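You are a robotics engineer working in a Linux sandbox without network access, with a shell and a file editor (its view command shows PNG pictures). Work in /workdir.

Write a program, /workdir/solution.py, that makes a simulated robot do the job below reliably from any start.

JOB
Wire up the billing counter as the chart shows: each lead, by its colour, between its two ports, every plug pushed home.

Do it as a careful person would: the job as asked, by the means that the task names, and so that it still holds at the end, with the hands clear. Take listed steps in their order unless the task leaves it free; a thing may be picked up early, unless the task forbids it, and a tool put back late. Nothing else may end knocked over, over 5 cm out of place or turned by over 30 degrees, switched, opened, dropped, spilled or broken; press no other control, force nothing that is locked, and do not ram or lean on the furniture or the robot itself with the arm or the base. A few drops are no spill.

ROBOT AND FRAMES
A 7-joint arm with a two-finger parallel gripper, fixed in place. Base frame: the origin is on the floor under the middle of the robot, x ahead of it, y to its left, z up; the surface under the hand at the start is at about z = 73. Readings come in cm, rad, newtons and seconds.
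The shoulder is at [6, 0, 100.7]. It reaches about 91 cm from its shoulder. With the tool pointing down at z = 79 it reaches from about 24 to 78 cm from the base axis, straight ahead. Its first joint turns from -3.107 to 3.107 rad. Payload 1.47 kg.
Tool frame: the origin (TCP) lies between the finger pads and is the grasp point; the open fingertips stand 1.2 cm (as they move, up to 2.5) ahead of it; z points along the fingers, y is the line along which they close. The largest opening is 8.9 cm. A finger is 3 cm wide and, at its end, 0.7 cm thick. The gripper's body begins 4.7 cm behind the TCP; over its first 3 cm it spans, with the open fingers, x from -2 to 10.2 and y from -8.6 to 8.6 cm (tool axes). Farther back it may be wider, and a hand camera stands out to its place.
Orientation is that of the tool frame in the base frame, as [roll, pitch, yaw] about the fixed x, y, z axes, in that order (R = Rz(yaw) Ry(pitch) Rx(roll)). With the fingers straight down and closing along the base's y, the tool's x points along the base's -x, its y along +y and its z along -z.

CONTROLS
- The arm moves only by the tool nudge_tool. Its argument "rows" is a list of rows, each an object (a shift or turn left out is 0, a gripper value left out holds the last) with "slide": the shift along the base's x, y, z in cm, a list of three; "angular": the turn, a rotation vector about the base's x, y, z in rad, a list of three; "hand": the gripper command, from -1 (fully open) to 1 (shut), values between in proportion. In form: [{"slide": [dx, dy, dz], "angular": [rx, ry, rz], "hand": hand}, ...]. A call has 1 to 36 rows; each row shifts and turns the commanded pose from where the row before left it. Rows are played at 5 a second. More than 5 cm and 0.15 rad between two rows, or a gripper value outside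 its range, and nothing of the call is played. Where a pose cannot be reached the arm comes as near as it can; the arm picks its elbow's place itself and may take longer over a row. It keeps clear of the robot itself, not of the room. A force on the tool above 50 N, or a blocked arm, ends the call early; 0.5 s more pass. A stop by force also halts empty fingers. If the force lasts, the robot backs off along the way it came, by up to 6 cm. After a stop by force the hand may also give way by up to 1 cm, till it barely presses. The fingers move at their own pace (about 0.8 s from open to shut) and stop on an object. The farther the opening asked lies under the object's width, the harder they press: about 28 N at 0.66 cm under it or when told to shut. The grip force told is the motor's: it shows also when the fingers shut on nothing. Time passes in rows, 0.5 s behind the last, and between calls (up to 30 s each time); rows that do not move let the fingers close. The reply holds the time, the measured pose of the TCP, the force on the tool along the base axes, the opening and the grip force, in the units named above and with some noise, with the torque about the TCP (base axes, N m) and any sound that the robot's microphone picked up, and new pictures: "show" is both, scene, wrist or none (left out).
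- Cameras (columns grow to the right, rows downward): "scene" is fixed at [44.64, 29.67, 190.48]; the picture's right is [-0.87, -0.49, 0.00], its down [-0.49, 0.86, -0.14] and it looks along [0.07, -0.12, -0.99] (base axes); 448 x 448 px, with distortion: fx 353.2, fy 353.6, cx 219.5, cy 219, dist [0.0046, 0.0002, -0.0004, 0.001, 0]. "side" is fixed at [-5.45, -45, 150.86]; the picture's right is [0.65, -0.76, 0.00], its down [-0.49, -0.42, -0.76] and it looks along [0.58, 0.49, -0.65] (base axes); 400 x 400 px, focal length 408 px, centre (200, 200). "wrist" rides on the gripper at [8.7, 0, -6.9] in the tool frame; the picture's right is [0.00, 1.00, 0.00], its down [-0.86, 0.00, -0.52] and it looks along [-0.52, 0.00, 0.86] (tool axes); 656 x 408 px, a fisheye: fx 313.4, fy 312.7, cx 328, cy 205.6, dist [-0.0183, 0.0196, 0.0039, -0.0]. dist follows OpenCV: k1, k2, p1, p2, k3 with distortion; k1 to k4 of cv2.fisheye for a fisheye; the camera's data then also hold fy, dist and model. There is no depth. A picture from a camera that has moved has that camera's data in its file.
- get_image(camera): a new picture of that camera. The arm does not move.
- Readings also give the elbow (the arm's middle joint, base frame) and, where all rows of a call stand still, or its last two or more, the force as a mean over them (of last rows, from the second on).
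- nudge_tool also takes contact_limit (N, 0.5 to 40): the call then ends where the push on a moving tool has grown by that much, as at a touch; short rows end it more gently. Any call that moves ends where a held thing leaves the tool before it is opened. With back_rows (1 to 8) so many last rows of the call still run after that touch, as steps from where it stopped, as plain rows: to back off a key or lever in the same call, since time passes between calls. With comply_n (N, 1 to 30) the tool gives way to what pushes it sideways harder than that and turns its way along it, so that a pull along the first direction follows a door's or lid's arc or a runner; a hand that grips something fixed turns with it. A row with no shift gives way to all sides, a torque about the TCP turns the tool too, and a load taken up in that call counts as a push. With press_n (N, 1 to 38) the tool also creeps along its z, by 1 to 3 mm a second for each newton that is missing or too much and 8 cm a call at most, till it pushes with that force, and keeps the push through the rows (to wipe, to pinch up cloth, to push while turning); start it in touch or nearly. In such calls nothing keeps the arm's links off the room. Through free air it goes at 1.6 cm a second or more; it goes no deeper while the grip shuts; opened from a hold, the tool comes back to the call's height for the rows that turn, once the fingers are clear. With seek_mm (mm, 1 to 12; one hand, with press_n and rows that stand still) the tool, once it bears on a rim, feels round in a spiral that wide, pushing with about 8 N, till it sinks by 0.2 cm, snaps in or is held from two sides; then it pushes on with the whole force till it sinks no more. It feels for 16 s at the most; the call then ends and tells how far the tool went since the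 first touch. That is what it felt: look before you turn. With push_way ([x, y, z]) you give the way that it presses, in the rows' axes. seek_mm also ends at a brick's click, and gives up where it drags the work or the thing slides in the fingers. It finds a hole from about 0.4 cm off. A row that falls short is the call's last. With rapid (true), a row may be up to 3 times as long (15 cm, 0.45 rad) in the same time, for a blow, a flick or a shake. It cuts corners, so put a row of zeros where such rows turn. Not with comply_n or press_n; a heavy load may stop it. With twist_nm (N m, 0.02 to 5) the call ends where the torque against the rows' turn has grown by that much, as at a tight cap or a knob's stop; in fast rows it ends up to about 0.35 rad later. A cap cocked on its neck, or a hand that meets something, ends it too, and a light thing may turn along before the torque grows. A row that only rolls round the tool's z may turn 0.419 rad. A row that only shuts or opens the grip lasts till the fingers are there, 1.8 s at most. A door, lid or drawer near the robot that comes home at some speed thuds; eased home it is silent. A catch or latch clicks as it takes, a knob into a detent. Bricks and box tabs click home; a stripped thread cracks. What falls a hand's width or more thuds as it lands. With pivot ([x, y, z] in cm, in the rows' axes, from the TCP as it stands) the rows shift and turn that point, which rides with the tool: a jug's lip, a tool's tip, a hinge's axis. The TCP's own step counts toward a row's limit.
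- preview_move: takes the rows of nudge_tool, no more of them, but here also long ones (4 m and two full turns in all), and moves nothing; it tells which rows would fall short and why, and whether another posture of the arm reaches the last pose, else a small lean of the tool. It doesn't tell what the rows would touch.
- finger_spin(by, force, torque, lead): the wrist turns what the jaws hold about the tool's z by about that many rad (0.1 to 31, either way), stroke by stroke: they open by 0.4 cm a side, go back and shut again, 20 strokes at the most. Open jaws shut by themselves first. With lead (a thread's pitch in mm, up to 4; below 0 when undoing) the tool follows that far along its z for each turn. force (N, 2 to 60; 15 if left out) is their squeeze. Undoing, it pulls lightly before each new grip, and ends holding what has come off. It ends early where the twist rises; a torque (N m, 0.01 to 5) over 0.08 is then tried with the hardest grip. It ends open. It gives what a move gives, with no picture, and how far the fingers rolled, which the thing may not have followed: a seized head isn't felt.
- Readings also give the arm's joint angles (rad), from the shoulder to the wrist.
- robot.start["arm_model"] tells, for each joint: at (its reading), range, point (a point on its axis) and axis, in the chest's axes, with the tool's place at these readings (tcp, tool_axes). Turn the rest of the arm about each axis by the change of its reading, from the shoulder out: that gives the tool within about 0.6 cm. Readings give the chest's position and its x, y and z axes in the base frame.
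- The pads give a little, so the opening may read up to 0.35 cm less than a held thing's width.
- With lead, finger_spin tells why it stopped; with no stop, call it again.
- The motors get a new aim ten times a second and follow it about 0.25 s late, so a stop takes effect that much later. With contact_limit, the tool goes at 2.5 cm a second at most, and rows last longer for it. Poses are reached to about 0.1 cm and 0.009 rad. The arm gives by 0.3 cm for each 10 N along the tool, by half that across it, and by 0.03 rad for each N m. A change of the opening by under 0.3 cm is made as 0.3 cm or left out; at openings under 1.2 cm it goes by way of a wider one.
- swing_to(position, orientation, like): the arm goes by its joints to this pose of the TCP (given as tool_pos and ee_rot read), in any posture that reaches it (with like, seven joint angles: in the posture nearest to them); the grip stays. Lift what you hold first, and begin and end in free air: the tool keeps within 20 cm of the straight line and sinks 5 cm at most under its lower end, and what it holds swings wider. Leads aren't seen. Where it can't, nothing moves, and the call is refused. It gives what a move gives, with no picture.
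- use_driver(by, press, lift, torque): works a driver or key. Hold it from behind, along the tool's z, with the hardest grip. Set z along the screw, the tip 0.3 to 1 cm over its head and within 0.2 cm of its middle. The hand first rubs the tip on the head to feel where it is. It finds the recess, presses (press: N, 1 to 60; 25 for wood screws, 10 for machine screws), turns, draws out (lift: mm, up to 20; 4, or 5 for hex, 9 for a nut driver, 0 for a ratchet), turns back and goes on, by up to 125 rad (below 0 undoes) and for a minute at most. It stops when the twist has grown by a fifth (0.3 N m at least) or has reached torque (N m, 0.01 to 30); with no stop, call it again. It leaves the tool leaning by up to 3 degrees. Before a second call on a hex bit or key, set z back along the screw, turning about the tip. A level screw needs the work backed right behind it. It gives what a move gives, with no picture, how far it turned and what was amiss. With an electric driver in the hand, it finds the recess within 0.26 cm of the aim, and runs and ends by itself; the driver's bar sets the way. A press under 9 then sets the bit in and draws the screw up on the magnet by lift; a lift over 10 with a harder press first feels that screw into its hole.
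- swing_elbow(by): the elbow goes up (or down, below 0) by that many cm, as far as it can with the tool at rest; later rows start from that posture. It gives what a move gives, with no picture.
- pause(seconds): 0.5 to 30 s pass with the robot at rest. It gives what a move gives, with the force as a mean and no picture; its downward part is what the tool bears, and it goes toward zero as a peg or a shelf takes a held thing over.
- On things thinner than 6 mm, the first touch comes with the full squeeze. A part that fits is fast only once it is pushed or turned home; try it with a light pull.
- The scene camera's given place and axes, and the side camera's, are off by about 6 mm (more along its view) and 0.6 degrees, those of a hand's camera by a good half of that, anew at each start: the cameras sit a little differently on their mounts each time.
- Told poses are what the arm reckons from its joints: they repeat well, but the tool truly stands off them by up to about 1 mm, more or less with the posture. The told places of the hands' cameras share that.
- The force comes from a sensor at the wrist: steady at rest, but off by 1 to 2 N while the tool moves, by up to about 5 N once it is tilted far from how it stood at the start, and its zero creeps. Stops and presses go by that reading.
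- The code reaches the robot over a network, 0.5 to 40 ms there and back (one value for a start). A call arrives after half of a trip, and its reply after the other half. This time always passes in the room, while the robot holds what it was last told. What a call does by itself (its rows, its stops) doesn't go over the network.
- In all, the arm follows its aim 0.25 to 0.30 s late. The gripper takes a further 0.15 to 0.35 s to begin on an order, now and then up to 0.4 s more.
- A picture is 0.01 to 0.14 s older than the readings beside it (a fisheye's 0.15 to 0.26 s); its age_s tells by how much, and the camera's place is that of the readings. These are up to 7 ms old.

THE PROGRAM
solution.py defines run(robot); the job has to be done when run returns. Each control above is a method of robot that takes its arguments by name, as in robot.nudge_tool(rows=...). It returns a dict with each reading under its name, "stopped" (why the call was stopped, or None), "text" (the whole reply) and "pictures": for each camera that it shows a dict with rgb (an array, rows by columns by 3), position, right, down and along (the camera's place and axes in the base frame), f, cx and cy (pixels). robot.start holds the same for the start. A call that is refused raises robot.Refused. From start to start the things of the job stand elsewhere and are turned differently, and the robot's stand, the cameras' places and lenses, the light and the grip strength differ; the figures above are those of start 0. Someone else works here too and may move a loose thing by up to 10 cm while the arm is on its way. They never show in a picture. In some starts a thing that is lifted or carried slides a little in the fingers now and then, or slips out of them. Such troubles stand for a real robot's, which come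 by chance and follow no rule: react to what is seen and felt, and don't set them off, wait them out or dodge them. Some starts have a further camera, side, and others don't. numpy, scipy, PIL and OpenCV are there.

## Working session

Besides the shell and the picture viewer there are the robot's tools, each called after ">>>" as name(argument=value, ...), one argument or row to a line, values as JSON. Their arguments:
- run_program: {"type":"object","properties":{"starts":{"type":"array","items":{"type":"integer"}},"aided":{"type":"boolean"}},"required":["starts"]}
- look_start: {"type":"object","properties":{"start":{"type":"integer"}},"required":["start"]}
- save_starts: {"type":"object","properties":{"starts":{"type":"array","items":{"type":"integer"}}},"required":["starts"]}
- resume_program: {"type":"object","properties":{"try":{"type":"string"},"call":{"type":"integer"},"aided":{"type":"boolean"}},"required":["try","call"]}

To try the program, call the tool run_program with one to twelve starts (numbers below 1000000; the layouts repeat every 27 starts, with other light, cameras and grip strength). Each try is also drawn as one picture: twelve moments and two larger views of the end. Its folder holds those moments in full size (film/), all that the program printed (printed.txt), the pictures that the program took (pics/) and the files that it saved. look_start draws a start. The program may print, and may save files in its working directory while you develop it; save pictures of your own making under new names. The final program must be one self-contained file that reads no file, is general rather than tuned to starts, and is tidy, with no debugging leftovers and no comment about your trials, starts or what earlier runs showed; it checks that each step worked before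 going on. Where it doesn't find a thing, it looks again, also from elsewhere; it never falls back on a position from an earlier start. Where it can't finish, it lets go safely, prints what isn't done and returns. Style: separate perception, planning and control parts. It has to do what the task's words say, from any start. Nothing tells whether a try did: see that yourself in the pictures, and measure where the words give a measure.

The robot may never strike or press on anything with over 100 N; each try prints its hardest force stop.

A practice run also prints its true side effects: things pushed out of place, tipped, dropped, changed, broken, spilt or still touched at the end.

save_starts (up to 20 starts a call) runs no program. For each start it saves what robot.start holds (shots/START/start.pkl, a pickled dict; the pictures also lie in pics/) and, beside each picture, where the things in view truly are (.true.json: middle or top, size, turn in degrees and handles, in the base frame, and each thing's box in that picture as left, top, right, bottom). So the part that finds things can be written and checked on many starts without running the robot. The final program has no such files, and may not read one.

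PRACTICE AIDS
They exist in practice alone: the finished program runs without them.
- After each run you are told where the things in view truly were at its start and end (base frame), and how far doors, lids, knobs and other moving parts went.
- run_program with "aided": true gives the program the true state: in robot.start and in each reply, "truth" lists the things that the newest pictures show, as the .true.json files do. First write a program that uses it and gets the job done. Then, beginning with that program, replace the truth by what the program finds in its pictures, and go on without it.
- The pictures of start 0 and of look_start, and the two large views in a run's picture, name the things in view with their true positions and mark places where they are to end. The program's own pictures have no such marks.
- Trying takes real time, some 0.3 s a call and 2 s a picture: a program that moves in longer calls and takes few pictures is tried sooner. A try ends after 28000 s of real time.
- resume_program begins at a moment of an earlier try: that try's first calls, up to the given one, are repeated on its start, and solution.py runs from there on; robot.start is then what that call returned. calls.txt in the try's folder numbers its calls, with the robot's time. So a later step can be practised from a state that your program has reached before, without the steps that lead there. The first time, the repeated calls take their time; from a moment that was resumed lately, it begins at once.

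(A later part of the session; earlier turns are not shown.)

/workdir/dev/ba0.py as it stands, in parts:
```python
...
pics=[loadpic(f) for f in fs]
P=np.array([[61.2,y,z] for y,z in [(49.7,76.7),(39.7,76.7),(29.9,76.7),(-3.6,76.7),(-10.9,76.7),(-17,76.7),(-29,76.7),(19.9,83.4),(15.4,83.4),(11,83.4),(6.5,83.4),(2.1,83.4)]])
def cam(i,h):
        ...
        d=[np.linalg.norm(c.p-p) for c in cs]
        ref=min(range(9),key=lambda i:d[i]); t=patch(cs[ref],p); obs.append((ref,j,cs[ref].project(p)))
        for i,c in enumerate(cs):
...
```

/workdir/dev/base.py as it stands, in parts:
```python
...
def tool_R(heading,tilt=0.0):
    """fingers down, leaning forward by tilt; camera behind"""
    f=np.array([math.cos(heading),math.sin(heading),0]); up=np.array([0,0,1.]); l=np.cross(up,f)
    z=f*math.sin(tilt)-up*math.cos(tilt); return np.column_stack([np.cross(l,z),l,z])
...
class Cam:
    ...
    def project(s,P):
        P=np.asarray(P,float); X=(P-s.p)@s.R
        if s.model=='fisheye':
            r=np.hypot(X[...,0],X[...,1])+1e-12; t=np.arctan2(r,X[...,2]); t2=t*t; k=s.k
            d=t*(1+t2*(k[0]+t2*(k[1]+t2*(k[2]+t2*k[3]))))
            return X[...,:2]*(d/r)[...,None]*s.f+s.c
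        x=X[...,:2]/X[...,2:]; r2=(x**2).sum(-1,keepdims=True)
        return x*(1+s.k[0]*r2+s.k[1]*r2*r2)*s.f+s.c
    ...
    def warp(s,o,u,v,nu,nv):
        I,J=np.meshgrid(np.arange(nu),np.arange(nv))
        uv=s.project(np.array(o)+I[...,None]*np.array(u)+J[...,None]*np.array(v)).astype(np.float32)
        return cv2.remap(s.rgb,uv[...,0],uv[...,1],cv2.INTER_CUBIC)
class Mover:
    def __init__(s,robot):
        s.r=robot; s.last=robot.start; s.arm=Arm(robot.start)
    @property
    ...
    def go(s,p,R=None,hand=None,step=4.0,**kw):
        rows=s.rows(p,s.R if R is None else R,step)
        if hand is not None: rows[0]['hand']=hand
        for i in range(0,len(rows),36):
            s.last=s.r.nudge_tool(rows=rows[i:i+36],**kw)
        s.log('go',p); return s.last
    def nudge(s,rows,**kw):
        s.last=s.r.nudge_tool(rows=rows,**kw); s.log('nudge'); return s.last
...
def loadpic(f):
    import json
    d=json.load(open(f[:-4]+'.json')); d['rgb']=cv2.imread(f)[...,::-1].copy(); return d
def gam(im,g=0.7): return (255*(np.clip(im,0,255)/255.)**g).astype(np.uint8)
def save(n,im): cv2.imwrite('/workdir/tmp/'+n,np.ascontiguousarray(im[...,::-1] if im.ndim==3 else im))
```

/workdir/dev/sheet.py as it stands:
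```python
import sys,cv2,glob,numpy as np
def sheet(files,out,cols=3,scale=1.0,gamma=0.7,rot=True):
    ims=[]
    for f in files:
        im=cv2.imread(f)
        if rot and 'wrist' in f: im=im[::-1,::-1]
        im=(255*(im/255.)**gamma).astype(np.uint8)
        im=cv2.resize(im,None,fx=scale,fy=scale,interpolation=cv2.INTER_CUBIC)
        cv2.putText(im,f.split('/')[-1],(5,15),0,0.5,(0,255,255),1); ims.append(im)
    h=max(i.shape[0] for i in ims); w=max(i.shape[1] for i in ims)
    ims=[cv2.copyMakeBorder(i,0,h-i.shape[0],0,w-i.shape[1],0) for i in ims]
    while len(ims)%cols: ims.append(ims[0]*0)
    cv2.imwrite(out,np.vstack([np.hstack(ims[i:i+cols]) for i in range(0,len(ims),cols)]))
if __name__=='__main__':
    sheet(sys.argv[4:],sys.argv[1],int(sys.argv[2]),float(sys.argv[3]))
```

View /workdir/tmp/ports.png

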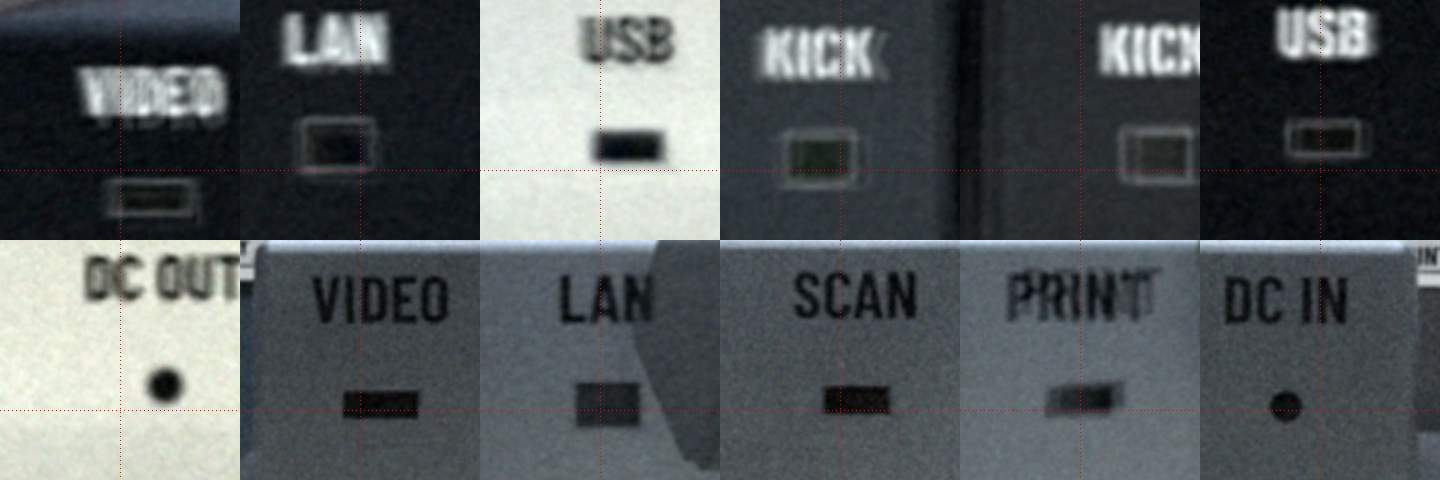

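```bash
cd /workdir; cat > solution.py <<'E'
import sys; sys.path.insert(0,'/workdir/dev')
from base import *
import os,time
def run(robot):
    m=Mover(robot)
    R=tool_R(0,math.radians(40))
    m.go([54,50,95],R)
    for y in [50,40,30,18,10,2,-10,-19,-28]:
        m.go([55,y,87],R)
        m.nudge([{}],show='wrist')
    R=tool_R(0,math.radians(10))
    for y in [-28,-14,-3,10,30,40,50]:
        m.go([54,y,80],R)
        m.nudge([{}],show='wrist')
    for y,h in [(45,-0.6),(35,0.6),(0,-0.6),(-10,0.6)]:
        m.go([52,y,85],tool_R(h,math.radians(25)))
        m.nudge([{}],show='wrist')
E
```

```text
(no output)
```

>>> run_program(
  starts=[0],
)

```text
start 0: the program ran to its end; ended at 50 s after 41 calls; force stops 0; side effects: none; picture: runs/005_start0/film.png
truly, at the start (base frame, cm): yellow lead middle [34.6, 40.2, 73.4]; yellow plug middle [46.5, 48.9, 73.7], turned -66.0 degrees; yellow plug middle [48.0, 42.4, 73.8], turned -64.0 degrees; blue lead middle [42.4, 34.3, 73.3]; blue plug middle [56.4, 34.1, 73.6], turned -100.0 degrees; blue plug middle [54.6, 27.2, 73.6], turned -106.0 degrees; purple lead middle [36.5, 10.2, 73.4]; purple plug middle [49.9, 14.8, 73.6], turned -86.0 degrees; purple plug middle [50.2, 7.5, 73.6], turned -85.0 degrees; green lead middle [42.5, 4.1, 73.3]; green plug middle [56.6, 1.9, 73.7], turned -114.0 degrees; green plug middle [53.7, -4.7, 73.7], turned -114.0 degrees; red lead middle [35.6, -16.5, 73.3]; red plug middle [46.8, -8.0, 73.7], turned -68.0 degrees; red plug middle [49.6, -14.7, 73.7], turned -68.0 degrees; orange lead middle [34.1, -26.5, 73.3]
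truly, at the end (base frame, cm): yellow lead middle [34.6, 40.2, 73.4]; yellow plug middle [46.5, 48.9, 73.7], turned -66.0 degrees; yellow plug middle [48.0, 42.4, 73.8], turned -64.0 degrees; blue lead middle [42.4, 34.3, 73.3]; blue plug middle [56.4, 34.1, 73.6], turned -100.0 degrees; blue plug middle [54.6, 27.2, 73.6], turned -106.0 degrees; purple lead middle [36.5, 10.2, 73.4]; purple plug middle [49.9, 14.8, 73.6], turned -86.0 degrees; purple plug middle [50.2, 7.5, 73.6], turned -85.0 degrees; green lead middle [42.5, 4.1, 73.3]; green plug middle [56.6, 1.9, 73.7], turned -114.0 degrees; green plug middle [53.7, -4.7, 73.7], turned -114.0 degrees; red lead middle [35.6, -16.5, 73.3]; red plug middle [46.8, -8.0, 73.7], turned -68.0 degrees; red plug middle [49.6, -14.7, 73.7], turned -68.0 degrees; orange lead middle [34.1, -26.5, 73.3]
3, -0.496, 1.665, -2.742, -0.742, -0.105] None
nudge None t 31.6 pos [54.03, 10.02, 80.08] rot [-3.142, 0.169, -3.14] F [-0.5, 0.4, 0.0] gap 8.88 0.0 q [0.552, 0.66, -0.494, 1.667, -2.742, -0.742, -0.106] None
go [54 30 80] t 33.2 pos [54.02, 30.03, 79.95] rot [3.14, 0.175, -3.141] F [0.0, 0.4, 0.1] gap 8.88 0.1 q [0.874, 0.984, -0.581, 1.145, -2.677, -0.986, 0.325] None
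nudge None t 33.9 pos [53.94, 30.01, 79.95] rot [3.138, 0.175, -3.14] F [-0.5, 0.4, 0.0] gap 8.88 0.0 q [0.874, 0.979, -0.578, 1.152, -2.677, -0.983, 0.321] None
go [54 40 80] t 35.2 pos [53.93, 37.12, 79.99] rot [-3.141, 0.177, 3.14] F [-0.3, 0.3, 0.1] gap 8.88 0.1 q [0.808, 1.346, -0.66, 0.424, -2.592, -1.306, 0.571] None
nudge None t 36.0 pos [53.96, 37.1, 80.02] rot [-3.141, 0.177, 3.14] F [-0.5, 0.4, 0.0] gap 8.88 0.0 q [0.808, 1.346, -0.66, 0.426, -2.594, -1.306, 0.571] None
go [54 50 80] t 36.9 pos [53.9, 37.31, 80.02] rot [3.14, 0.182, 3.14] F [-0.6, 0.3, -0.1] gap 8.88 0.0 q [0.82, 1.335, -0.67, 0.452, -2.583, -1.293, 0.565] None
nudge None t 37.8 pos [53.9, 37.31, 80.02] rot [3.14, 0.182, 3.14] F [-0.4, 0.4, -0.1] gap 8.88 0.1 q [0.82, 1.335, -0.67, 0.452, -2.583, -1.293, 0.565] None
go [52 45 85] t 39.4 pos [53.57, 38.11, 80.49] rot [-3.14, 0.214, 3.072] F [-0.4, 0.4, -0.1] gap 8.88 0.0 q [0.887, 1.356, -0.911, 0.471, -2.379, -1.314, 0.611] None
nudge None t 40.3 pos [53.57, 38.1, 80.52] rot [3.141, 0.211, 3.07] F [-0.3, 0.2, -0.1] gap 8.88 0.2 q [0.881, 1.358, -0.913, 0.461, -2.375, -1.319, 0.613] None
go [52 35 85] t 42.3 pos [51.99, 34.96, 85.02] rot [-3.138, 0.442, -2.541] F [-0.9, 0.9, -0.1] gap 8.88 0.1 q [1.042, 0.663, -0.623, 1.567, -2.508, -0.635, -0.436] None
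nudge None t 43.0 pos [52.01, 34.97, 85.0] rot [-3.138, 0.442, -2.543] F [-0.7, 0.9, -0.2] gap 8.88 0.0 q [1.042, 0.665, -0.623, 1.566, -2.508, -0.637, -0.435] None
go [52  0 85] t 45.6 pos [52.0, -0.01, 84.97] rot [3.138, 0.433, 2.538] F [-0.6, 0.4, -0.2] gap 8.88 0.1 q [1.073, 0.607, -1.213, 2.016, -2.545, -0.579, 0.185] None
nudge None t 46.4 pos [52.0, -0.01, 84.97] rot [3.14, 0.434, 2.539] F [-0.3, 0.6, -0.1] gap 8.88 0.1 q [1.073, 0.609, -1.215, 2.016, -2.546, -0.578, 0.183] None
go [ 52 -10  85] t 48.9 pos [52.05, -9.95, 84.99] rot [3.135, 0.438, -2.538] F [-0.4, 0.9, -0.5] gap 8.88 0.0 q [-0.18, 0.456, -0.387, 1.918, -2.295, -0.792, -1.731] None
nudge None t 49.7 pos [52.01, -9.99, 84.96] rot [3.135, 0.438, -2.541] F [-0.9, 0.8, -0.3] gap 8.88 0.0 q [-0.18, 0.454, -0.389, 1.92, -2.295, -0.791, -1.73] None
```

```bash
cd /workdir; sed -i "s#^fs=.*#fs=sorted(glob.glob('runs/005_start0/pics/*wrist.png'))[1:]#; s/\[61.2,y,z\]/[60.8,y,z]/; s/range(9),key/range(9),key/; s/(49.7,76.7),(39.7,76.7),(29.9,76.7),(-3.6,76.7),(-10.9,76.7),(-17,76.7),(-29,76.7)/(49.7,77),(39.6,77),(29.6,77),(-3.1,77),(-11.2,77),(-17.2,77),(-29.4,77)/" dev/ba0.py; python3 dev/ba0.py
```

```text
52 0.16733760822165528 [-0.026  0.023  0.334 -0.003 -0.004  0.011]
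50 0.17516751975355369 [-0.043  0.018  0.354 -0.003 -0.004  0.012]
49 0.16543209155267408 [-0.046 -0.001  0.361 -0.003 -0.004  0.012]
49 0.16213578721936295 [-0.047 -0.001  0.363 -0.002 -0.004  0.012]
[[ 61.418  49.616  76.771]
 [ 61.373  39.518  76.739]
 [ 61.377  29.425  76.76 ]
 [ 61.447  -3.25   76.623]
 [ 61.432 -11.285  76.826]
 [ 61.413 -17.186  76.825]
 [ 61.401 -29.536  76.77 ]
 [ 61.4    19.788  83.299]
 [ 61.405  15.199  83.312]
 [ 61.318  10.875  83.34 ]
 [ 61.414   6.263  83.293]
 [ 61.4     1.961  83.277]]
(0, 0, -0.0, 0.0) (1, 0, 0.0, -0.0) (1, 1, 0.0, -0.2) (0, 1, -0.1, -0.1) (2, 1, -0.3, -0.2) (14, 1, 0.2, 0.2) (15, 1, 0.0, -0.2) (16, 1, 0.0, 0.3) (17, 1, -0.0, 0.2) (2, 2, -0.4, -0.1) (1, 2, 0.1, -0.0) (3, 2, 0.1, -0.3) (13, 2, 0.2, 0.1) (17, 2, -0.1, 0.4) (5, 3, 0.1, -0.2) (4, 3, 0.0, -0.2) (6, 3, 0.0, 0.4) (7, 3, 0.0, 0.2) (11, 3, -0.2, 0.1) (12, 3, 0.2, -0.2) (18, 3, -0.2, 0.0) (19, 3, 0.1, -0.1) (6, 4, 0.0, 0.2) (5, 4, 0.1, -0.1) (7, 4, 0.1, 0.2) (8, 4, -0.1, 0.1) (9, 4, 0.1, -0.3) (10, 4, -0.2, -0.0) (19, 4, 0.0, -0.1) (7, 5, 0.3, 0.0) (6, 5, -0.1, 0.1) (8, 5, -0.0, 0.0) (10, 5, -0.0, -0.1) (11, 5, 0.1, 0.1) (19, 5, -0.1, -0.2) (8, 6, -0.2, 0.0) (7, 6, 0.1, 0.1) (9, 6, 0.1, -0.2) (10, 6, -0.1, 0.1) (3, 7, -0.0, -0.0) (3, 8, -0.1, 0.2) (2, 8, 0.1, -0.4) (4, 8, 0.1, 0.1) (4, 9, 0.0, 0.1) (18, 9, -0.1, -0.1) (4, 10, -0.2, 0.3) (3, 10, 0.1, -0.3) (5, 10, 0.1, 0.0) (5, 11, 0.0, 0.0) 
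```

View /workdir/tmp/ports.png

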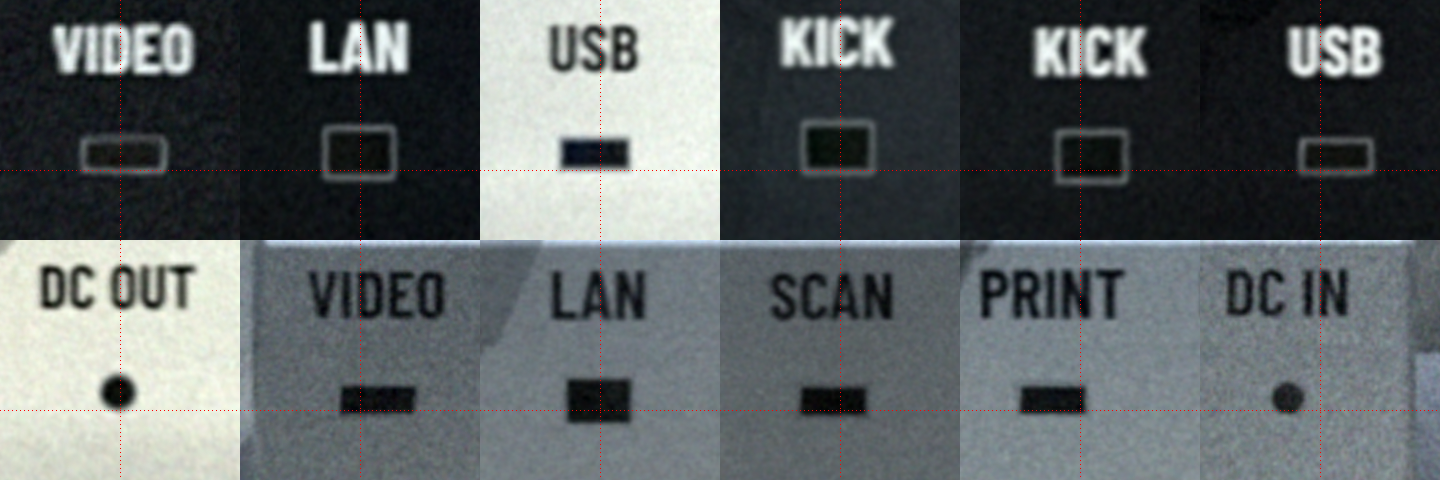

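```bash
cd /workdir; cat > dev/plugview.py <<'E'
import sys,glob; sys.path.insert(0,'/workdir/dev')
from base import *
h=np.array([-0.047,-0.001,0.363,-0.002,-0.004,0.012])
def cam(f):
    c=Cam(loadpic(f)); c.p=c.p+c.R@h[:3]; c.R=c.R@cv2.Rodrigues(h[3:])[0]; return c
fs=sorted(glob.glob('runs/005_start0/pics/*wrist.png'))[1:]+sorted(glob.glob('runs/004_start0/pics/*wrist.png'))[8:12]+sorted(glob.glob('runs/003_start0/pics/*wrist.png'))[10:]
cs=[cam(f) for f in fs]
plugs=[(48.0,42.4,26,1.5),(54.6,27.2,-16,1.3),(49.9,14.8,4,1.2),(56.6,1.9,-24,1.5),(46.8,-8,22,1.4),(47.3,-21.8,5,1.2)]
out=[];raw=[]
for x,y,a,H in plugs:
    a=math.radians(a); f=np.array([math.cos(a),math.sin(a),0]); l=np.array([-f[1],f[0],0]); p=np.array([x,y,73+H])
    def sc(c):
        uv=c.project(p); return np.linalg.norm(c.p-p)+100*(not(40<uv[0]<616 and 50<uv[1]<300))
    c=min(cs,key=sc); s=0.02
    im=gam(c.warp(p+f*4+l*3,-l*s,-f*s,300,450))
    im[::50,::5]=255; im[::5,::50]=255
    out.append(im)
    uv=c.project(p).astype(int); r=cv2.getRectSubPix(c.rgb,(100,150),tuple(map(float,uv))); raw.append(gam(cv2.resize(r[::-1,::-1],None,fx=3,fy=3,interpolation=cv2.INTER_CUBIC)))
save('plugs.png',np.vstack([np.hstack(out),np.hstack(raw)]))
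E
python3 dev/plugview.py
```

```text
(no output)
```

View /workdir/tmp/plugs.png

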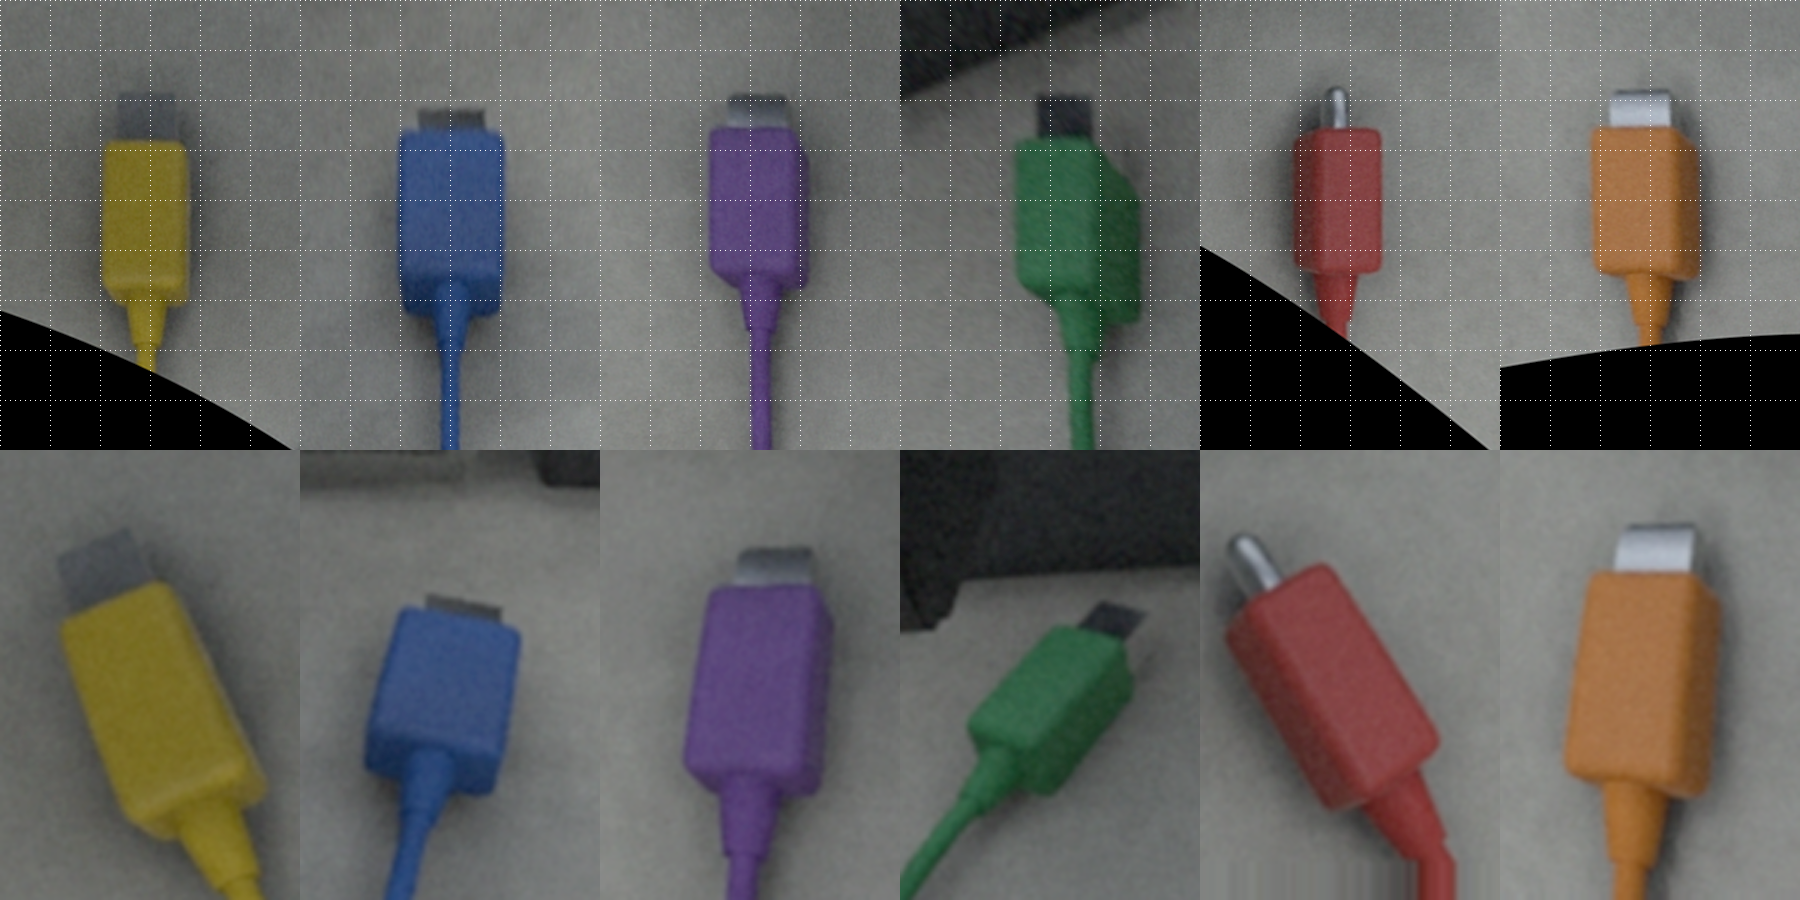

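```bash
cd /workdir; cat >> dev/base.py <<'E'
def fwd(h): return np.array([math.cos(h),math.sin(h),0.])
def hand_for(gap): return float(np.clip(1-gap/4.45,-1,1))
E
cat > solution.py <<'E'
import sys; sys.path.insert(0,'/workdir/dev')
from base import *
import os,time
def run(robot):
    m=Mover(robot)
    th=math.radians(15); h=math.radians(4)
    R=tool_R(h,th)
    front=np.array([49.9,14.8,73.6])+1.55*fwd(h)
    p=front-2.44*fwd(h); p[2]=75.9
    m.go(p+[0,0,6],R,hand=hand_for(3.6))
    m.nudge([{}],show='wrist')
    m.go(p,R,step=2); m.go(p,R)
    m.nudge([{}],show='wrist')
    m.nudge([dict(hand=1)]); m.nudge([{}],show='wrist')
    g=m.R.T@(front-m.p); g[1]=0; print('in hand',g)
    m.go(m.p+[0,0,4],R); m.nudge([{}],show='wrist')
    R=tool_R(0,th); port=np.array([61.39,29.53,77.08])
    t=port-R@g
    m.go(t-[4,0,0],R); m.nudge([{}],show='wrist')
    m.go(t-[1.3,0,0],R);m.go(t-[1.3,0,0],R); m.nudge([{}],show='wrist')
    for i in range(20):
        r=m.nudge([dict(slide=[0.1,0,0]),{},{}],show='wrist' if i%4==3 else 'none'); print(m.p+m.R@g-port,r['wrist_torque'],r['text'].split('chest axes')[1].split('\n')[1:])
        if abs(r['force'][0])>30: break
    m.nudge([dict(hand=hand_for(3))]); m.nudge([{}],show='wrist')
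    m.go(m.p+[-1,0,3],R); m.nudge([{}],show='wrist')
E
```

```text
(no output)
```

>>> run_program(
  starts=[0],
)

```text
start 0: the program ran to its end; ended at 44 s after 38 calls; force stops 0; side effects: none; picture: runs/006_start0/film.png
truly, at the start (base frame, cm): yellow lead middle [34.6, 40.2, 73.4]; yellow plug middle [46.5, 48.9, 73.7], turned -66.0 degrees; yellow plug middle [48.0, 42.4, 73.8], turned -64.0 degrees; blue lead middle [42.4, 34.3, 73.3]; blue plug middle [56.4, 34.1, 73.6], turned -100.0 degrees; blue plug middle [54.6, 27.2, 73.6], turned -106.0 degrees; purple lead middle [36.5, 10.2, 73.4]; purple plug middle [49.9, 14.8, 73.6], turned -86.0 degrees; purple plug middle [50.2, 7.5, 73.6], turned -85.0 degrees; green lead middle [42.5, 4.1, 73.3]; green plug middle [56.6, 1.9, 73.7], turned -114.0 degrees; green plug middle [53.7, -4.7, 73.7], turned -114.0 degrees; red lead middle [35.6, -16.5, 73.3]; red plug middle [46.8, -8.0, 73.7], turned -68.0 degrees; red plug middle [49.6, -14.7, 73.7], turned -68.0 degrees; orange lead middle [34.1, -26.5, 73.3]
truly, at the end (base frame, cm): yellow lead middle [34.6, 40.2, 73.4]; yellow plug middle [46.5, 48.9, 73.7], turned -66.0 degrees; yellow plug middle [48.0, 42.4, 73.8], turned -64.0 degrees; blue lead middle [42.4, 34.3, 73.3]; blue plug middle [56.4, 34.1, 73.6], turned -100.0 degrees; blue plug middle [54.6, 27.2, 73.6], turned -106.0 degrees; purple lead middle [43.1, 22.7, 74.1]; purple plug middle [59.5, 29.6, 77.1], turned -90.0 degrees; purple plug middle [50.4, 7.7, 73.6], turned -122.0 degrees; green lead middle [42.5, 4.1, 73.3]; green plug middle [56.6, 1.9, 73.7], turned -114.0 degrees; green plug middle [53.7, -4.7, 73.7], turned -114.0 degrees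; red lead middle [35.6, -16.5, 73.3]; red plug middle [46.8, -8.0, 73.7], turned -68.0 degrees; red plug middle [49.6, -14.7, 73.7], turned -68.0 degrees; orange lead middle [34.1, -26.5, 73.3]
-0.03921161] [-0.1, 0.18, -0.06] []
nudge None t 31.0 pos [58.43, 29.61, 79.4] rot [-3.138, 0.246, 3.136] F [-12.0, -1.8, 0.8] gap 1.82 27.2 q [0.674, 0.55, -0.143, 1.894, -0.12, 0.499, -2.477] None
[-0.5329552   0.05604706 -0.04919708] [-0.11, 0.16, -0.08] []
nudge None t 32.1 pos [58.46, 29.61, 79.4] rot [-3.138, 0.244, 3.136] F [-13.6, -1.8, 1.4] gap 1.82 27.9 q [0.672, 0.552, -0.141, 1.89, -0.119, 0.503, -2.48] None
[-0.50769837  0.05607358 -0.05404662] [-0.11, 0.17, -0.07] []
nudge None t 33.3 pos [58.47, 29.61, 79.4] rot [-3.138, 0.243, 3.136] F [-14.2, -1.8, 1.6] gap 1.82 28.7 q [0.672, 0.552, -0.141, 1.888, -0.119, 0.503, -2.48] None
[-0.50007359  0.05608687 -0.05646783] [-0.13, 0.19, -0.09] []
nudge None t 34.4 pos [58.49, 29.63, 79.42] rot [-3.136, 0.243, 3.136] F [-15.7, -2.8, 2.4] gap 1.82 28.4 q [0.672, 0.553, -0.141, 1.887, -0.119, 0.508, -2.48] None
[-0.48011229  0.07030913 -0.03644208] [-0.13, 0.2, -0.1] []
nudge None t 35.6 pos [58.5, 29.63, 79.42] rot [-3.136, 0.239, 3.138] F [-18.6, -3.2, 3.7] gap 1.82 27.5 q [0.668, 0.555, -0.14, 1.883, -0.119, 0.511, -2.482] None
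[-0.47958279  0.07518318 -0.0461031 ] [-0.14, 0.2, -0.12] []
nudge None t 36.8 pos [58.5, 29.63, 79.42] rot [-3.136, 0.239, 3.138] F [-18.5, -3.2, 3.7] gap 1.82 27.8 q [0.668, 0.555, -0.14, 1.883, -0.119, 0.511, -2.482] None
[-0.47958279  0.07518318 -0.0461031 ] [-0.15, 0.21, -0.12] []
nudge None t 37.9 pos [58.58, 29.65, 79.43] rot [-3.136, 0.239, 3.138] F [-19.6, -3.4, 4.3] gap 1.82 28.0 q [0.667, 0.557, -0.138, 1.88, -0.117, 0.513, -2.485] None
[-0.39958279  0.09518318 -0.0361031 ] [-0.13, 0.2, -0.11] []
nudge None t 39.1 pos [58.59, 29.66, 79.43] rot [-3.134, 0.236, 3.138] F [-23.1, -4.7, 6.1] gap 1.82 28.0 q [0.665, 0.559, -0.136, 1.874, -0.117, 0.52, -2.485] None
[-0.39678155  0.09943121 -0.04328679] [-0.17, 0.25, -0.15] []
nudge None t 41.1 pos [58.6, 29.66, 79.46] rot [-3.134, 0.236, 3.138] F [-0.3, 0.3, 0.1] gap 3.0 0.0 q [0.663, 0.555, -0.134, 1.876, -0.119, 0.52, -2.484] None
nudge None t 41.9 pos [58.58, 29.66, 79.44] rot [-3.134, 0.234, 3.138] F [-0.2, 0.4, -0.2] gap 3.0 0.1 q [0.663, 0.557, -0.134, 1.876, -0.119, 0.52, -2.484] None
go [57.58 29.66 82.44] t 42.8 pos [58.63, 29.54, 82.46] rot [3.133, 0.288, -3.141] F [-0.5, 0.4, -0.3] gap 3.0 0.1 q [0.681, 0.476, -0.152, 1.927, -0.155, 0.496, -2.461] None
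nudge None t 43.5 pos [58.64, 29.55, 82.46] rot [3.133, 0.288, -3.141] F [-0.6, 0.3, -0.2] gap 3.0 0.0 q [0.681, 0.478, -0.15, 1.927, -0.155, 0.497, -2.461] None
```

```bash
cd /workdir; cut -c1-125 runs/006_start0/printed.txt | head -42;  python3 dev/sheet.py tmp/s.png 3 1 $(ls runs/006_start0/pics/*wrist.png | sed -n '2p;3p;4p;5p;6p;7p;9p;13p;14p')
```

```text
go [49.01 14.74 81.9 ] t 2.4 pos [49.04, 14.69, 81.92] rot [3.141, 0.262, -3.07] F [-0.7, 0.5, -0.2] gap 3.56 0.1 q [0.555, 0
nudge None t 3.1 pos [49.03, 14.73, 81.94] rot [3.141, 0.264, -3.07] F [-0.5, 0.5, 0.0] gap 3.56 0.0 q [0.557, 0.091, -0.222,
go [49.01 14.74 75.9 ] t 4.5 pos [49.05, 14.73, 75.86] rot [3.141, 0.264, -3.07] F [-0.4, 0.6, 0.0] gap 3.56 0.0 q [0.532, 0.
go [49.01 14.74 75.9 ] t 5.3 pos [49.0, 14.73, 75.83] rot [3.141, 0.264, -3.07] F [-0.5, 0.4, 0.0] gap 3.56 0.0 q [0.534, 0.2
nudge None t 6.0 pos [49.01, 14.73, 75.84] rot [3.141, 0.264, -3.07] F [-0.3, 0.4, 0.0] gap 3.56 0.1 q [0.534, 0.283, -0.201,
nudge None t 7.4 pos [49.0, 14.69, 75.94] rot [-3.14, 0.258, -3.073] F [-0.5, 0.5, 0.0] gap 1.82 28.0 q [0.536, 0.279, -0.202
nudge None t 8.2 pos [49.0, 14.69, 75.94] rot [-3.14, 0.258, -3.073] F [-0.5, 0.5, 0.0] gap 1.82 27.7 q [0.536, 0.279, -0.202
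in hand [-1.7771081   0.          2.88896207]
go [49.   14.69 79.94] t 8.9 pos [48.95, 14.66, 79.87] rot [-3.138, 0.258, -3.073] F [-0.8, 0.2, 0.0] gap 1.82 28.0 q [0.532,
nudge None t 9.7 pos [48.99, 14.68, 79.87] rot [-3.14, 0.258, -3.073] F [-0.6, 0.2, -0.3] gap 1.82 27.4 q [0.532, 0.152, -0.1
go [54.93 29.53 79.41] t 11.8 pos [54.89, 29.49, 79.44] rot [3.138, 0.269, -3.141] F [-0.5, 0.5, -0.2] gap 1.82 27.9 q [0.749
nudge None t 13.4 pos [54.95, 29.62, 79.44] rot [3.138, 0.269, -3.141] F [-0.7, 0.4, 0.0] gap 1.82 28.0 q [0.749, 0.466, -0.1
go [57.63 29.53 79.41] t 14.3 pos [57.62, 29.49, 79.38] rot [-3.14, 0.262, -3.14] F [-0.6, 0.5, -0.3] gap 1.82 27.4 q [0.695,
go [57.63 29.53 79.41] t 15.1 pos [57.61, 29.5, 79.51] rot [-3.14, 0.262, -3.14] F [-0.6, 0.4, -0.3] gap 1.82 28.0 q [0.695, 
nudge None t 15.8 pos [57.61, 29.5, 79.49] rot [-3.14, 0.262, -3.14] F [-0.5, 0.3, -0.3] gap 1.82 28.7 q [0.695, 0.524, -0.15
nudge None t 17.0 pos [57.69, 29.53, 79.5] rot [-3.14, 0.262, -3.14] F [-0.3, 0.2, -0.3] gap 1.82 28.0 q [0.695, 0.525, -0.15
[-1.23525625e+00 -6.75633395e-04  8.99242940e-02] [-0.05, -0.05, -0.01] []
nudge None t 18.2 pos [57.85, 29.51, 79.48] rot [-3.14, 0.262, -3.14] F [-0.7, 0.1, -0.4] gap 1.82 28.0 q [0.691, 0.529, -0.1
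[-1.07525625 -0.02067563  0.06992429] [-0.02, -0.1, 0.0] []
nudge None t 19.3 pos [57.91, 29.55, 79.45] rot [-3.14, 0.262, -3.14] F [-0.5, 0.4, -0.5] gap 1.82 28.0 q [0.691, 0.531, -0.1
[-1.01525625  0.01932437  0.03992429] [-0.06, -0.09, -0.01] []
nudge None t 20.5 pos [58.06, 29.48, 79.43] rot [-3.14, 0.26, -3.14] F [-0.9, 0.2, -0.5] gap 1.82 28.4 q [0.688, 0.534, -0.15
[-0.86992132 -0.05068306  0.01499948] [-0.05, -0.13, 0.0] []
nudge None t 21.7 pos [58.08, 29.51, 79.38] rot [-3.14, 0.256, -3.14] F [-2.1, 0.0, -2.2] gap 1.82 27.6 q [0.686, 0.538, -0.1
[-0.85928096 -0.02069797 -0.04482211] [-0.07, 0.03, -0.02] []
nudge None t 22.8 pos [58.13, 29.53, 79.39] rot [-3.14, 0.256, -3.14] F [-3.1, 0.6, -2.7] gap 1.82 27.7 q [0.682, 0.538, -0.1
[-8.09280963e-01 -6.97969931e-04 -3.48221133e-02] [-0.05, 0.05, 0.0] []
nudge None t 24.0 pos [58.21, 29.53, 79.37] rot [-3.14, 0.255, -3.14] F [-5.0, -0.3, -1.8] gap 1.82 27.8 q [0.681, 0.541, -0.
[-7.31627007e-01 -7.01706370e-04 -5.72716553e-02] [-0.05, 0.07, -0.03] []
nudge None t 25.1 pos [58.23, 29.54, 79.37] rot [-3.138, 0.255, -3.14] F [-5.8, -0.3, -1.5] gap 1.82 27.4 q [0.681, 0.541, -0
[-0.71162158  0.00352039 -0.05725716] [-0.08, 0.07, -0.03] []
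nudge None t 26.3 pos [58.28, 29.55, 79.39] rot [-3.138, 0.253, -3.14] F [-7.4, -0.3, -0.9] gap 1.82 28.5 q [0.679, 0.543, -0
[-0.66632099  0.01351291 -0.04214919] [-0.07, 0.08, -0.03] []
nudge None t 27.5 pos [58.3, 29.55, 79.39] rot [-3.138, 0.252, -3.14] F [-8.2, -0.6, -0.5] gap 1.82 28.4 q [0.677, 0.545, -0.
[-0.64867435  0.01350916 -0.04459168] [-0.08, 0.1, -0.04] []
nudge None t 28.6 pos [58.31, 29.55, 79.39] rot [-3.138, 0.252, -3.14] F [-8.7, -0.7, -0.5] gap 1.82 28.1 q [0.677, 0.545, -0
[-0.63867435  0.01350916 -0.04459168] [-0.1, 0.09, -0.05] []
nudge None t 29.8 pos [58.36, 29.59, 79.41] rot [-3.14, 0.246, 3.136] F [-11.3, -1.2, 0.8] gap 1.82 28.0 q [0.674, 0.548, -0.
[-0.60291924  0.04182485 -0.03921161] [-0.1, 0.18, -0.06] []
nudge None t 31.0 pos [58.43, 29.61, 79.4] rot [-3.138, 0.246, 3.136] F [-12.0, -1.8, 0.8] gap 1.82 27.2 q [0.674, 0.55, -0.1
[-0.5329552   0.05604706 -0.04919708] [-0.11, 0.16, -0.08] []
nudge None t 32.1 pos [58.46, 29.61, 79.4] rot [-3.138, 0.244, 3.136] F [-13.6, -1.8, 1.4] gap 1.82 27.9 q [0.672, 0.552, -0.
```

View /workdir/tmp/s.png

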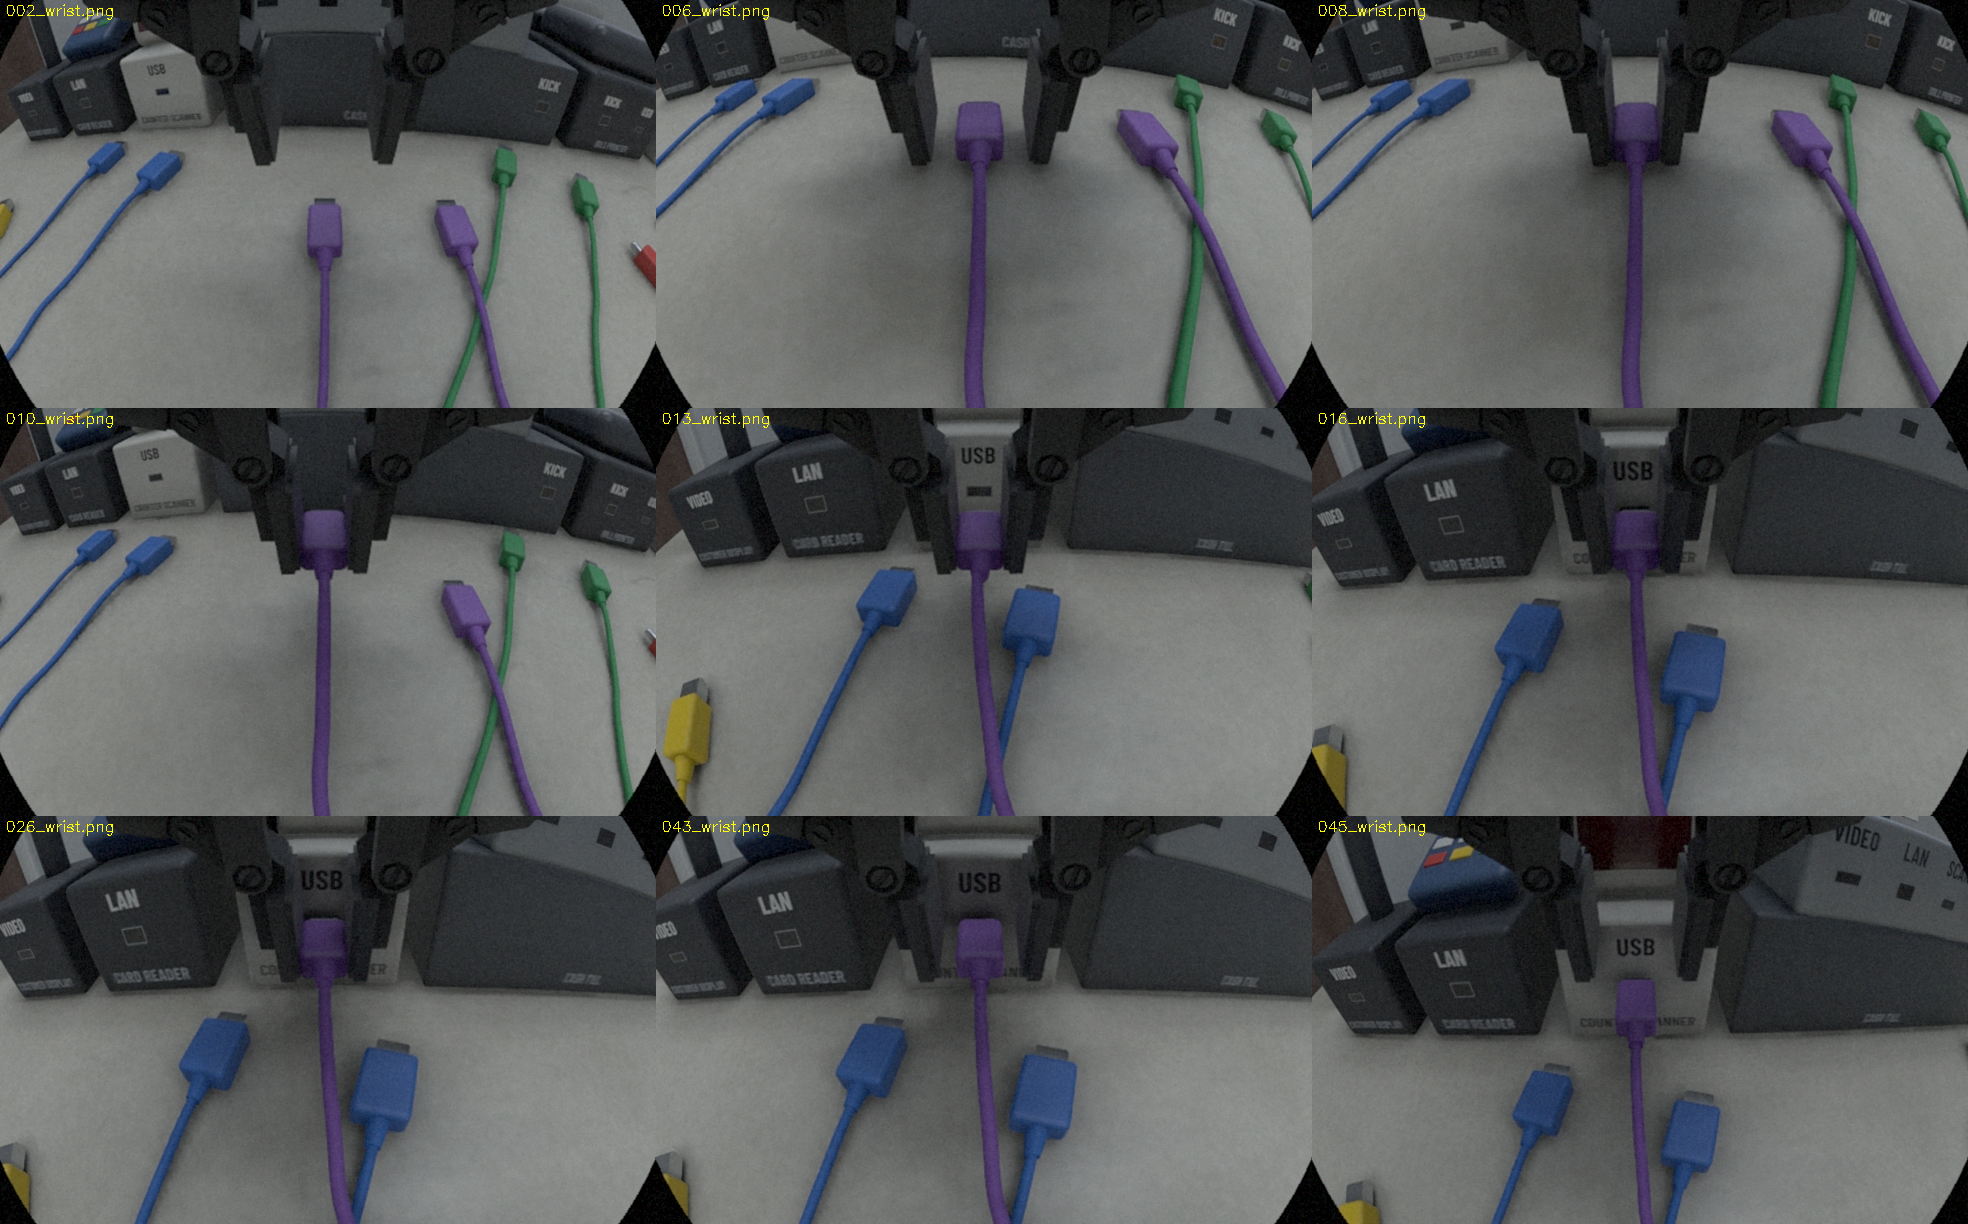

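```bash
cd /workdir; sed -n 12,38p runs/006_start0/calls.txt | tr '\n' ';'; sed -i "s/s.arm=Arm(robot.start)/s.arm=Arm(robot.start) if 'arm_model' in robot.start else None/" dev/base.py
cat > solution.py <<'E'
import sys; sys.path.insert(0,'/workdir/dev')
from base import *
import os,time
def run(robot):
    m=Mover(robot); print(list(robot.start))
    g=np.array([-1.7771081,0,2.88896207]);port=np.array([61.39,29.53,77.08])
    def rep():
        r=m.last; print('   ',np.round(m.p+m.R@g-port,2),r['force'],r['wrist_torque'],r['text'].split('chest axes')[1].split('\n')[1:])
    m.log=lambda *a:None
    rep()
    for n in [5,10,15,20,25,30,35,38]:
        m.nudge([{}]*8,press_n=n,push_way=[1,0,0],show='wrist'); rep()
    m.nudge([dict(hand=hand_for(3))]); m.nudge([{}],show='wrist'); rep()
    m.nudge([dict(slide=[-0.01,0,0])]); rep()
    m.nudge([dict(slide=[-1,0,3])]); m.nudge([{}],show='wrist'); rep()
E
```

```text
12 14.3 s nudge_tool;13 15.1 s nudge_tool;14 15.8 s nudge_tool;15 17.0 s nudge_tool;16 18.2 s nudge_tool;17 19.3 s nudge_tool;18 20.5 s nudge_tool;19 21.7 s nudge_tool;20 22.8 s nudge_tool;21 24.0 s nudge_tool;22 25.1 s nudge_tool;23 26.3 s nudge_tool;24 27.5 s nudge_tool;25 28.6 s nudge_tool;26 29.8 s nudge_tool;27 31.0 s nudge_tool;28 32.1 s nudge_tool;29 33.3 s nudge_tool;30 34.4 s nudge_tool;31 35.6 s nudge_tool;32 36.8 s nudge_tool;33 37.9 s nudge_tool;34 39.1 s nudge_tool;35 41.1 s nudge_tool;36 41.9 s nudge_tool;37 42.8 s nudge_tool;38 43.5 s nudge_tool;
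```

>>> resume_program(
  try="006_start0",
  call=18,
)

```text
start 0: the program ran to its end; ended at 43 s after 13 calls; force stops 0; side effects: none; picture: runs/007_start0/film.png
truly, at the start (base frame, cm): yellow lead middle [34.6, 40.2, 73.4]; yellow plug middle [46.5, 48.9, 73.7], turned -66.0 degrees; yellow plug middle [48.0, 42.4, 73.8], turned -64.0 degrees; blue lead middle [42.4, 34.3, 73.3]; blue plug middle [56.4, 34.1, 73.6], turned -100.0 degrees; blue plug middle [54.6, 27.2, 73.6], turned -106.0 degrees; purple lead middle [36.5, 10.2, 73.4]; purple plug middle [49.9, 14.8, 73.6], turned -86.0 degrees; purple plug middle [50.2, 7.5, 73.6], turned -85.0 degrees; green lead middle [42.5, 4.1, 73.3]; green plug middle [56.6, 1.9, 73.7], turned -114.0 degrees; green plug middle [53.7, -4.7, 73.7], turned -114.0 degrees; red lead middle [35.6, -16.5, 73.3]; red plug middle [46.8, -8.0, 73.7], turned -68.0 degrees; red plug middle [49.6, -14.7, 73.7], turned -68.0 degrees; orange lead middle [34.1, -26.5, 73.3]
truly, at the end (base frame, cm): yellow lead middle [34.6, 40.2, 73.4]; yellow plug middle [46.5, 48.9, 73.7], turned -66.0 degrees; yellow plug middle [48.0, 42.4, 73.8], turned -64.0 degrees; blue lead middle [42.4, 34.3, 73.3]; blue plug middle [56.4, 34.1, 73.6], turned -100.0 degrees; blue plug middle [54.6, 27.2, 73.6], turned -106.0 degrees; purple lead middle [43.5, 22.9, 74.1]; purple plug middle [59.9, 29.5, 77.0], turned -90.0 degrees; purple plug middle [50.5, 7.7, 73.6], turned -124.0 degrees; green lead middle [42.5, 4.1, 73.3]; green plug middle [56.6, 1.9, 73.7], turned -114.0 degrees; green plug middle [53.7, -4.7, 73.7], turned -114.0 degrees; red lead middle [35.6, -16.5, 73.3]; red plug middle [46.8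, -8.0, 73.7], turned -68.0 degrees; red plug middle [49.6, -14.7, 73.7], turned -68.0 degrees; orange lead middle [34.1, -26.5, 73.3]
['stopped', 'text', 'time_s', 'tool_pos', 'ee_rot', 'force', 'mean force', 'wrist_torque', 'finger_gap', 'grasp_force', 'joint angles', 'elbow', "joints allow a turn about the tool's z of", 'chest position', 'chest axes', 'pictures', 'arm_model']
    [-0.88 -0.01  0.01] [-0.9, 0.2, -0.5] [-0.05, -0.13, 0.0] []
    [-0.75  0.02 -0.05] [-5.1, 0.0, -0.6] [-0.09, 0.02, -0.04] []
    [-0.65  0.06 -0.05] [-8.5, 0.2, 0.4] [-0.08, 0.03, -0.02] []
    [-0.52  0.1  -0.03] [-15.6, -2.5, 3.3] [-0.13, 0.1, -0.1] []
    [-0.45  0.07 -0.05] [-19.9, -3.1, 5.7] [-0.16, 0.17, -0.12] []
    [ 0.05  0.06 -0.05] [-25.7, -5.4, 7.9] [-0.18, 0.13, -0.02] ['heard: snap']
    [ 0.05  0.06 -0.05] [-30.1, -6.6, 9.5] [-0.22, 0.2, -0.08] []
    [ 0.13  0.06 -0.15] [-34.2, -7.4, 11.5] [-0.24, 0.43, -0.07] []
    [ 0.25  0.08 -0.21] [-37.7, -8.5, 11.7] [-0.24, 0.58, -0.11] []
    [ 0.25  0.07 -0.2 ] [-0.6, 0.4, -0.2] [-0.08, -0.1, -0.02] []
    [ 0.48  0.17 -0.18] [-30.7, -5.0, 9.6] [-0.26, 0.37, -0.29] []
    [0.45 0.08 2.39] [-7.3, 0.8, -4.0] [0.0, 0.15, -0.11] []
```

```bash
cd /workdir; cat > solution.py <<'E'
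import sys; sys.path.insert(0,'/workdir/dev')
from base import *
import os,time
def run(robot):
    m=Mover(robot)
    g=np.array([-1.7771081,0,2.88896207]);port=np.array([61.39,29.53,77.08])
    def rep(tag):
        r=m.last; print(tag,np.round(m.p+m.R@g-port,2),r['force'],r['wrist_torque'],r['ee_rot'],r['text'].split('chest axes')[1].split('\n')[1:])
    m.log=lambda *a:None
    for dy,dz in [(0,0),(.1,0),(.2,0),(.3,0),(.4,0),(-.1,0),(-.2,0),(-.3,0),(0,.1),(0,.2),(0,.3),(0,-.1),(0,-.2),(0,-.3),(0,-0.4)]:
        m.nudge([dict(slide=[0,dy,dz]),{}]); rep(f'{dy} {dz}')
        m.nudge([dict(slide=[0.1,0,0])]*6+[{},{}]); rep('     ')
        m.nudge([dict(slide=[0.1,0,0])]*5+[{},{}]); rep('     ')
        m.nudge([dict(slide=[-0.55,0,0])]*2+[dict(slide=[0,-dy,-dz])])
E
```

```text
(no output)
```

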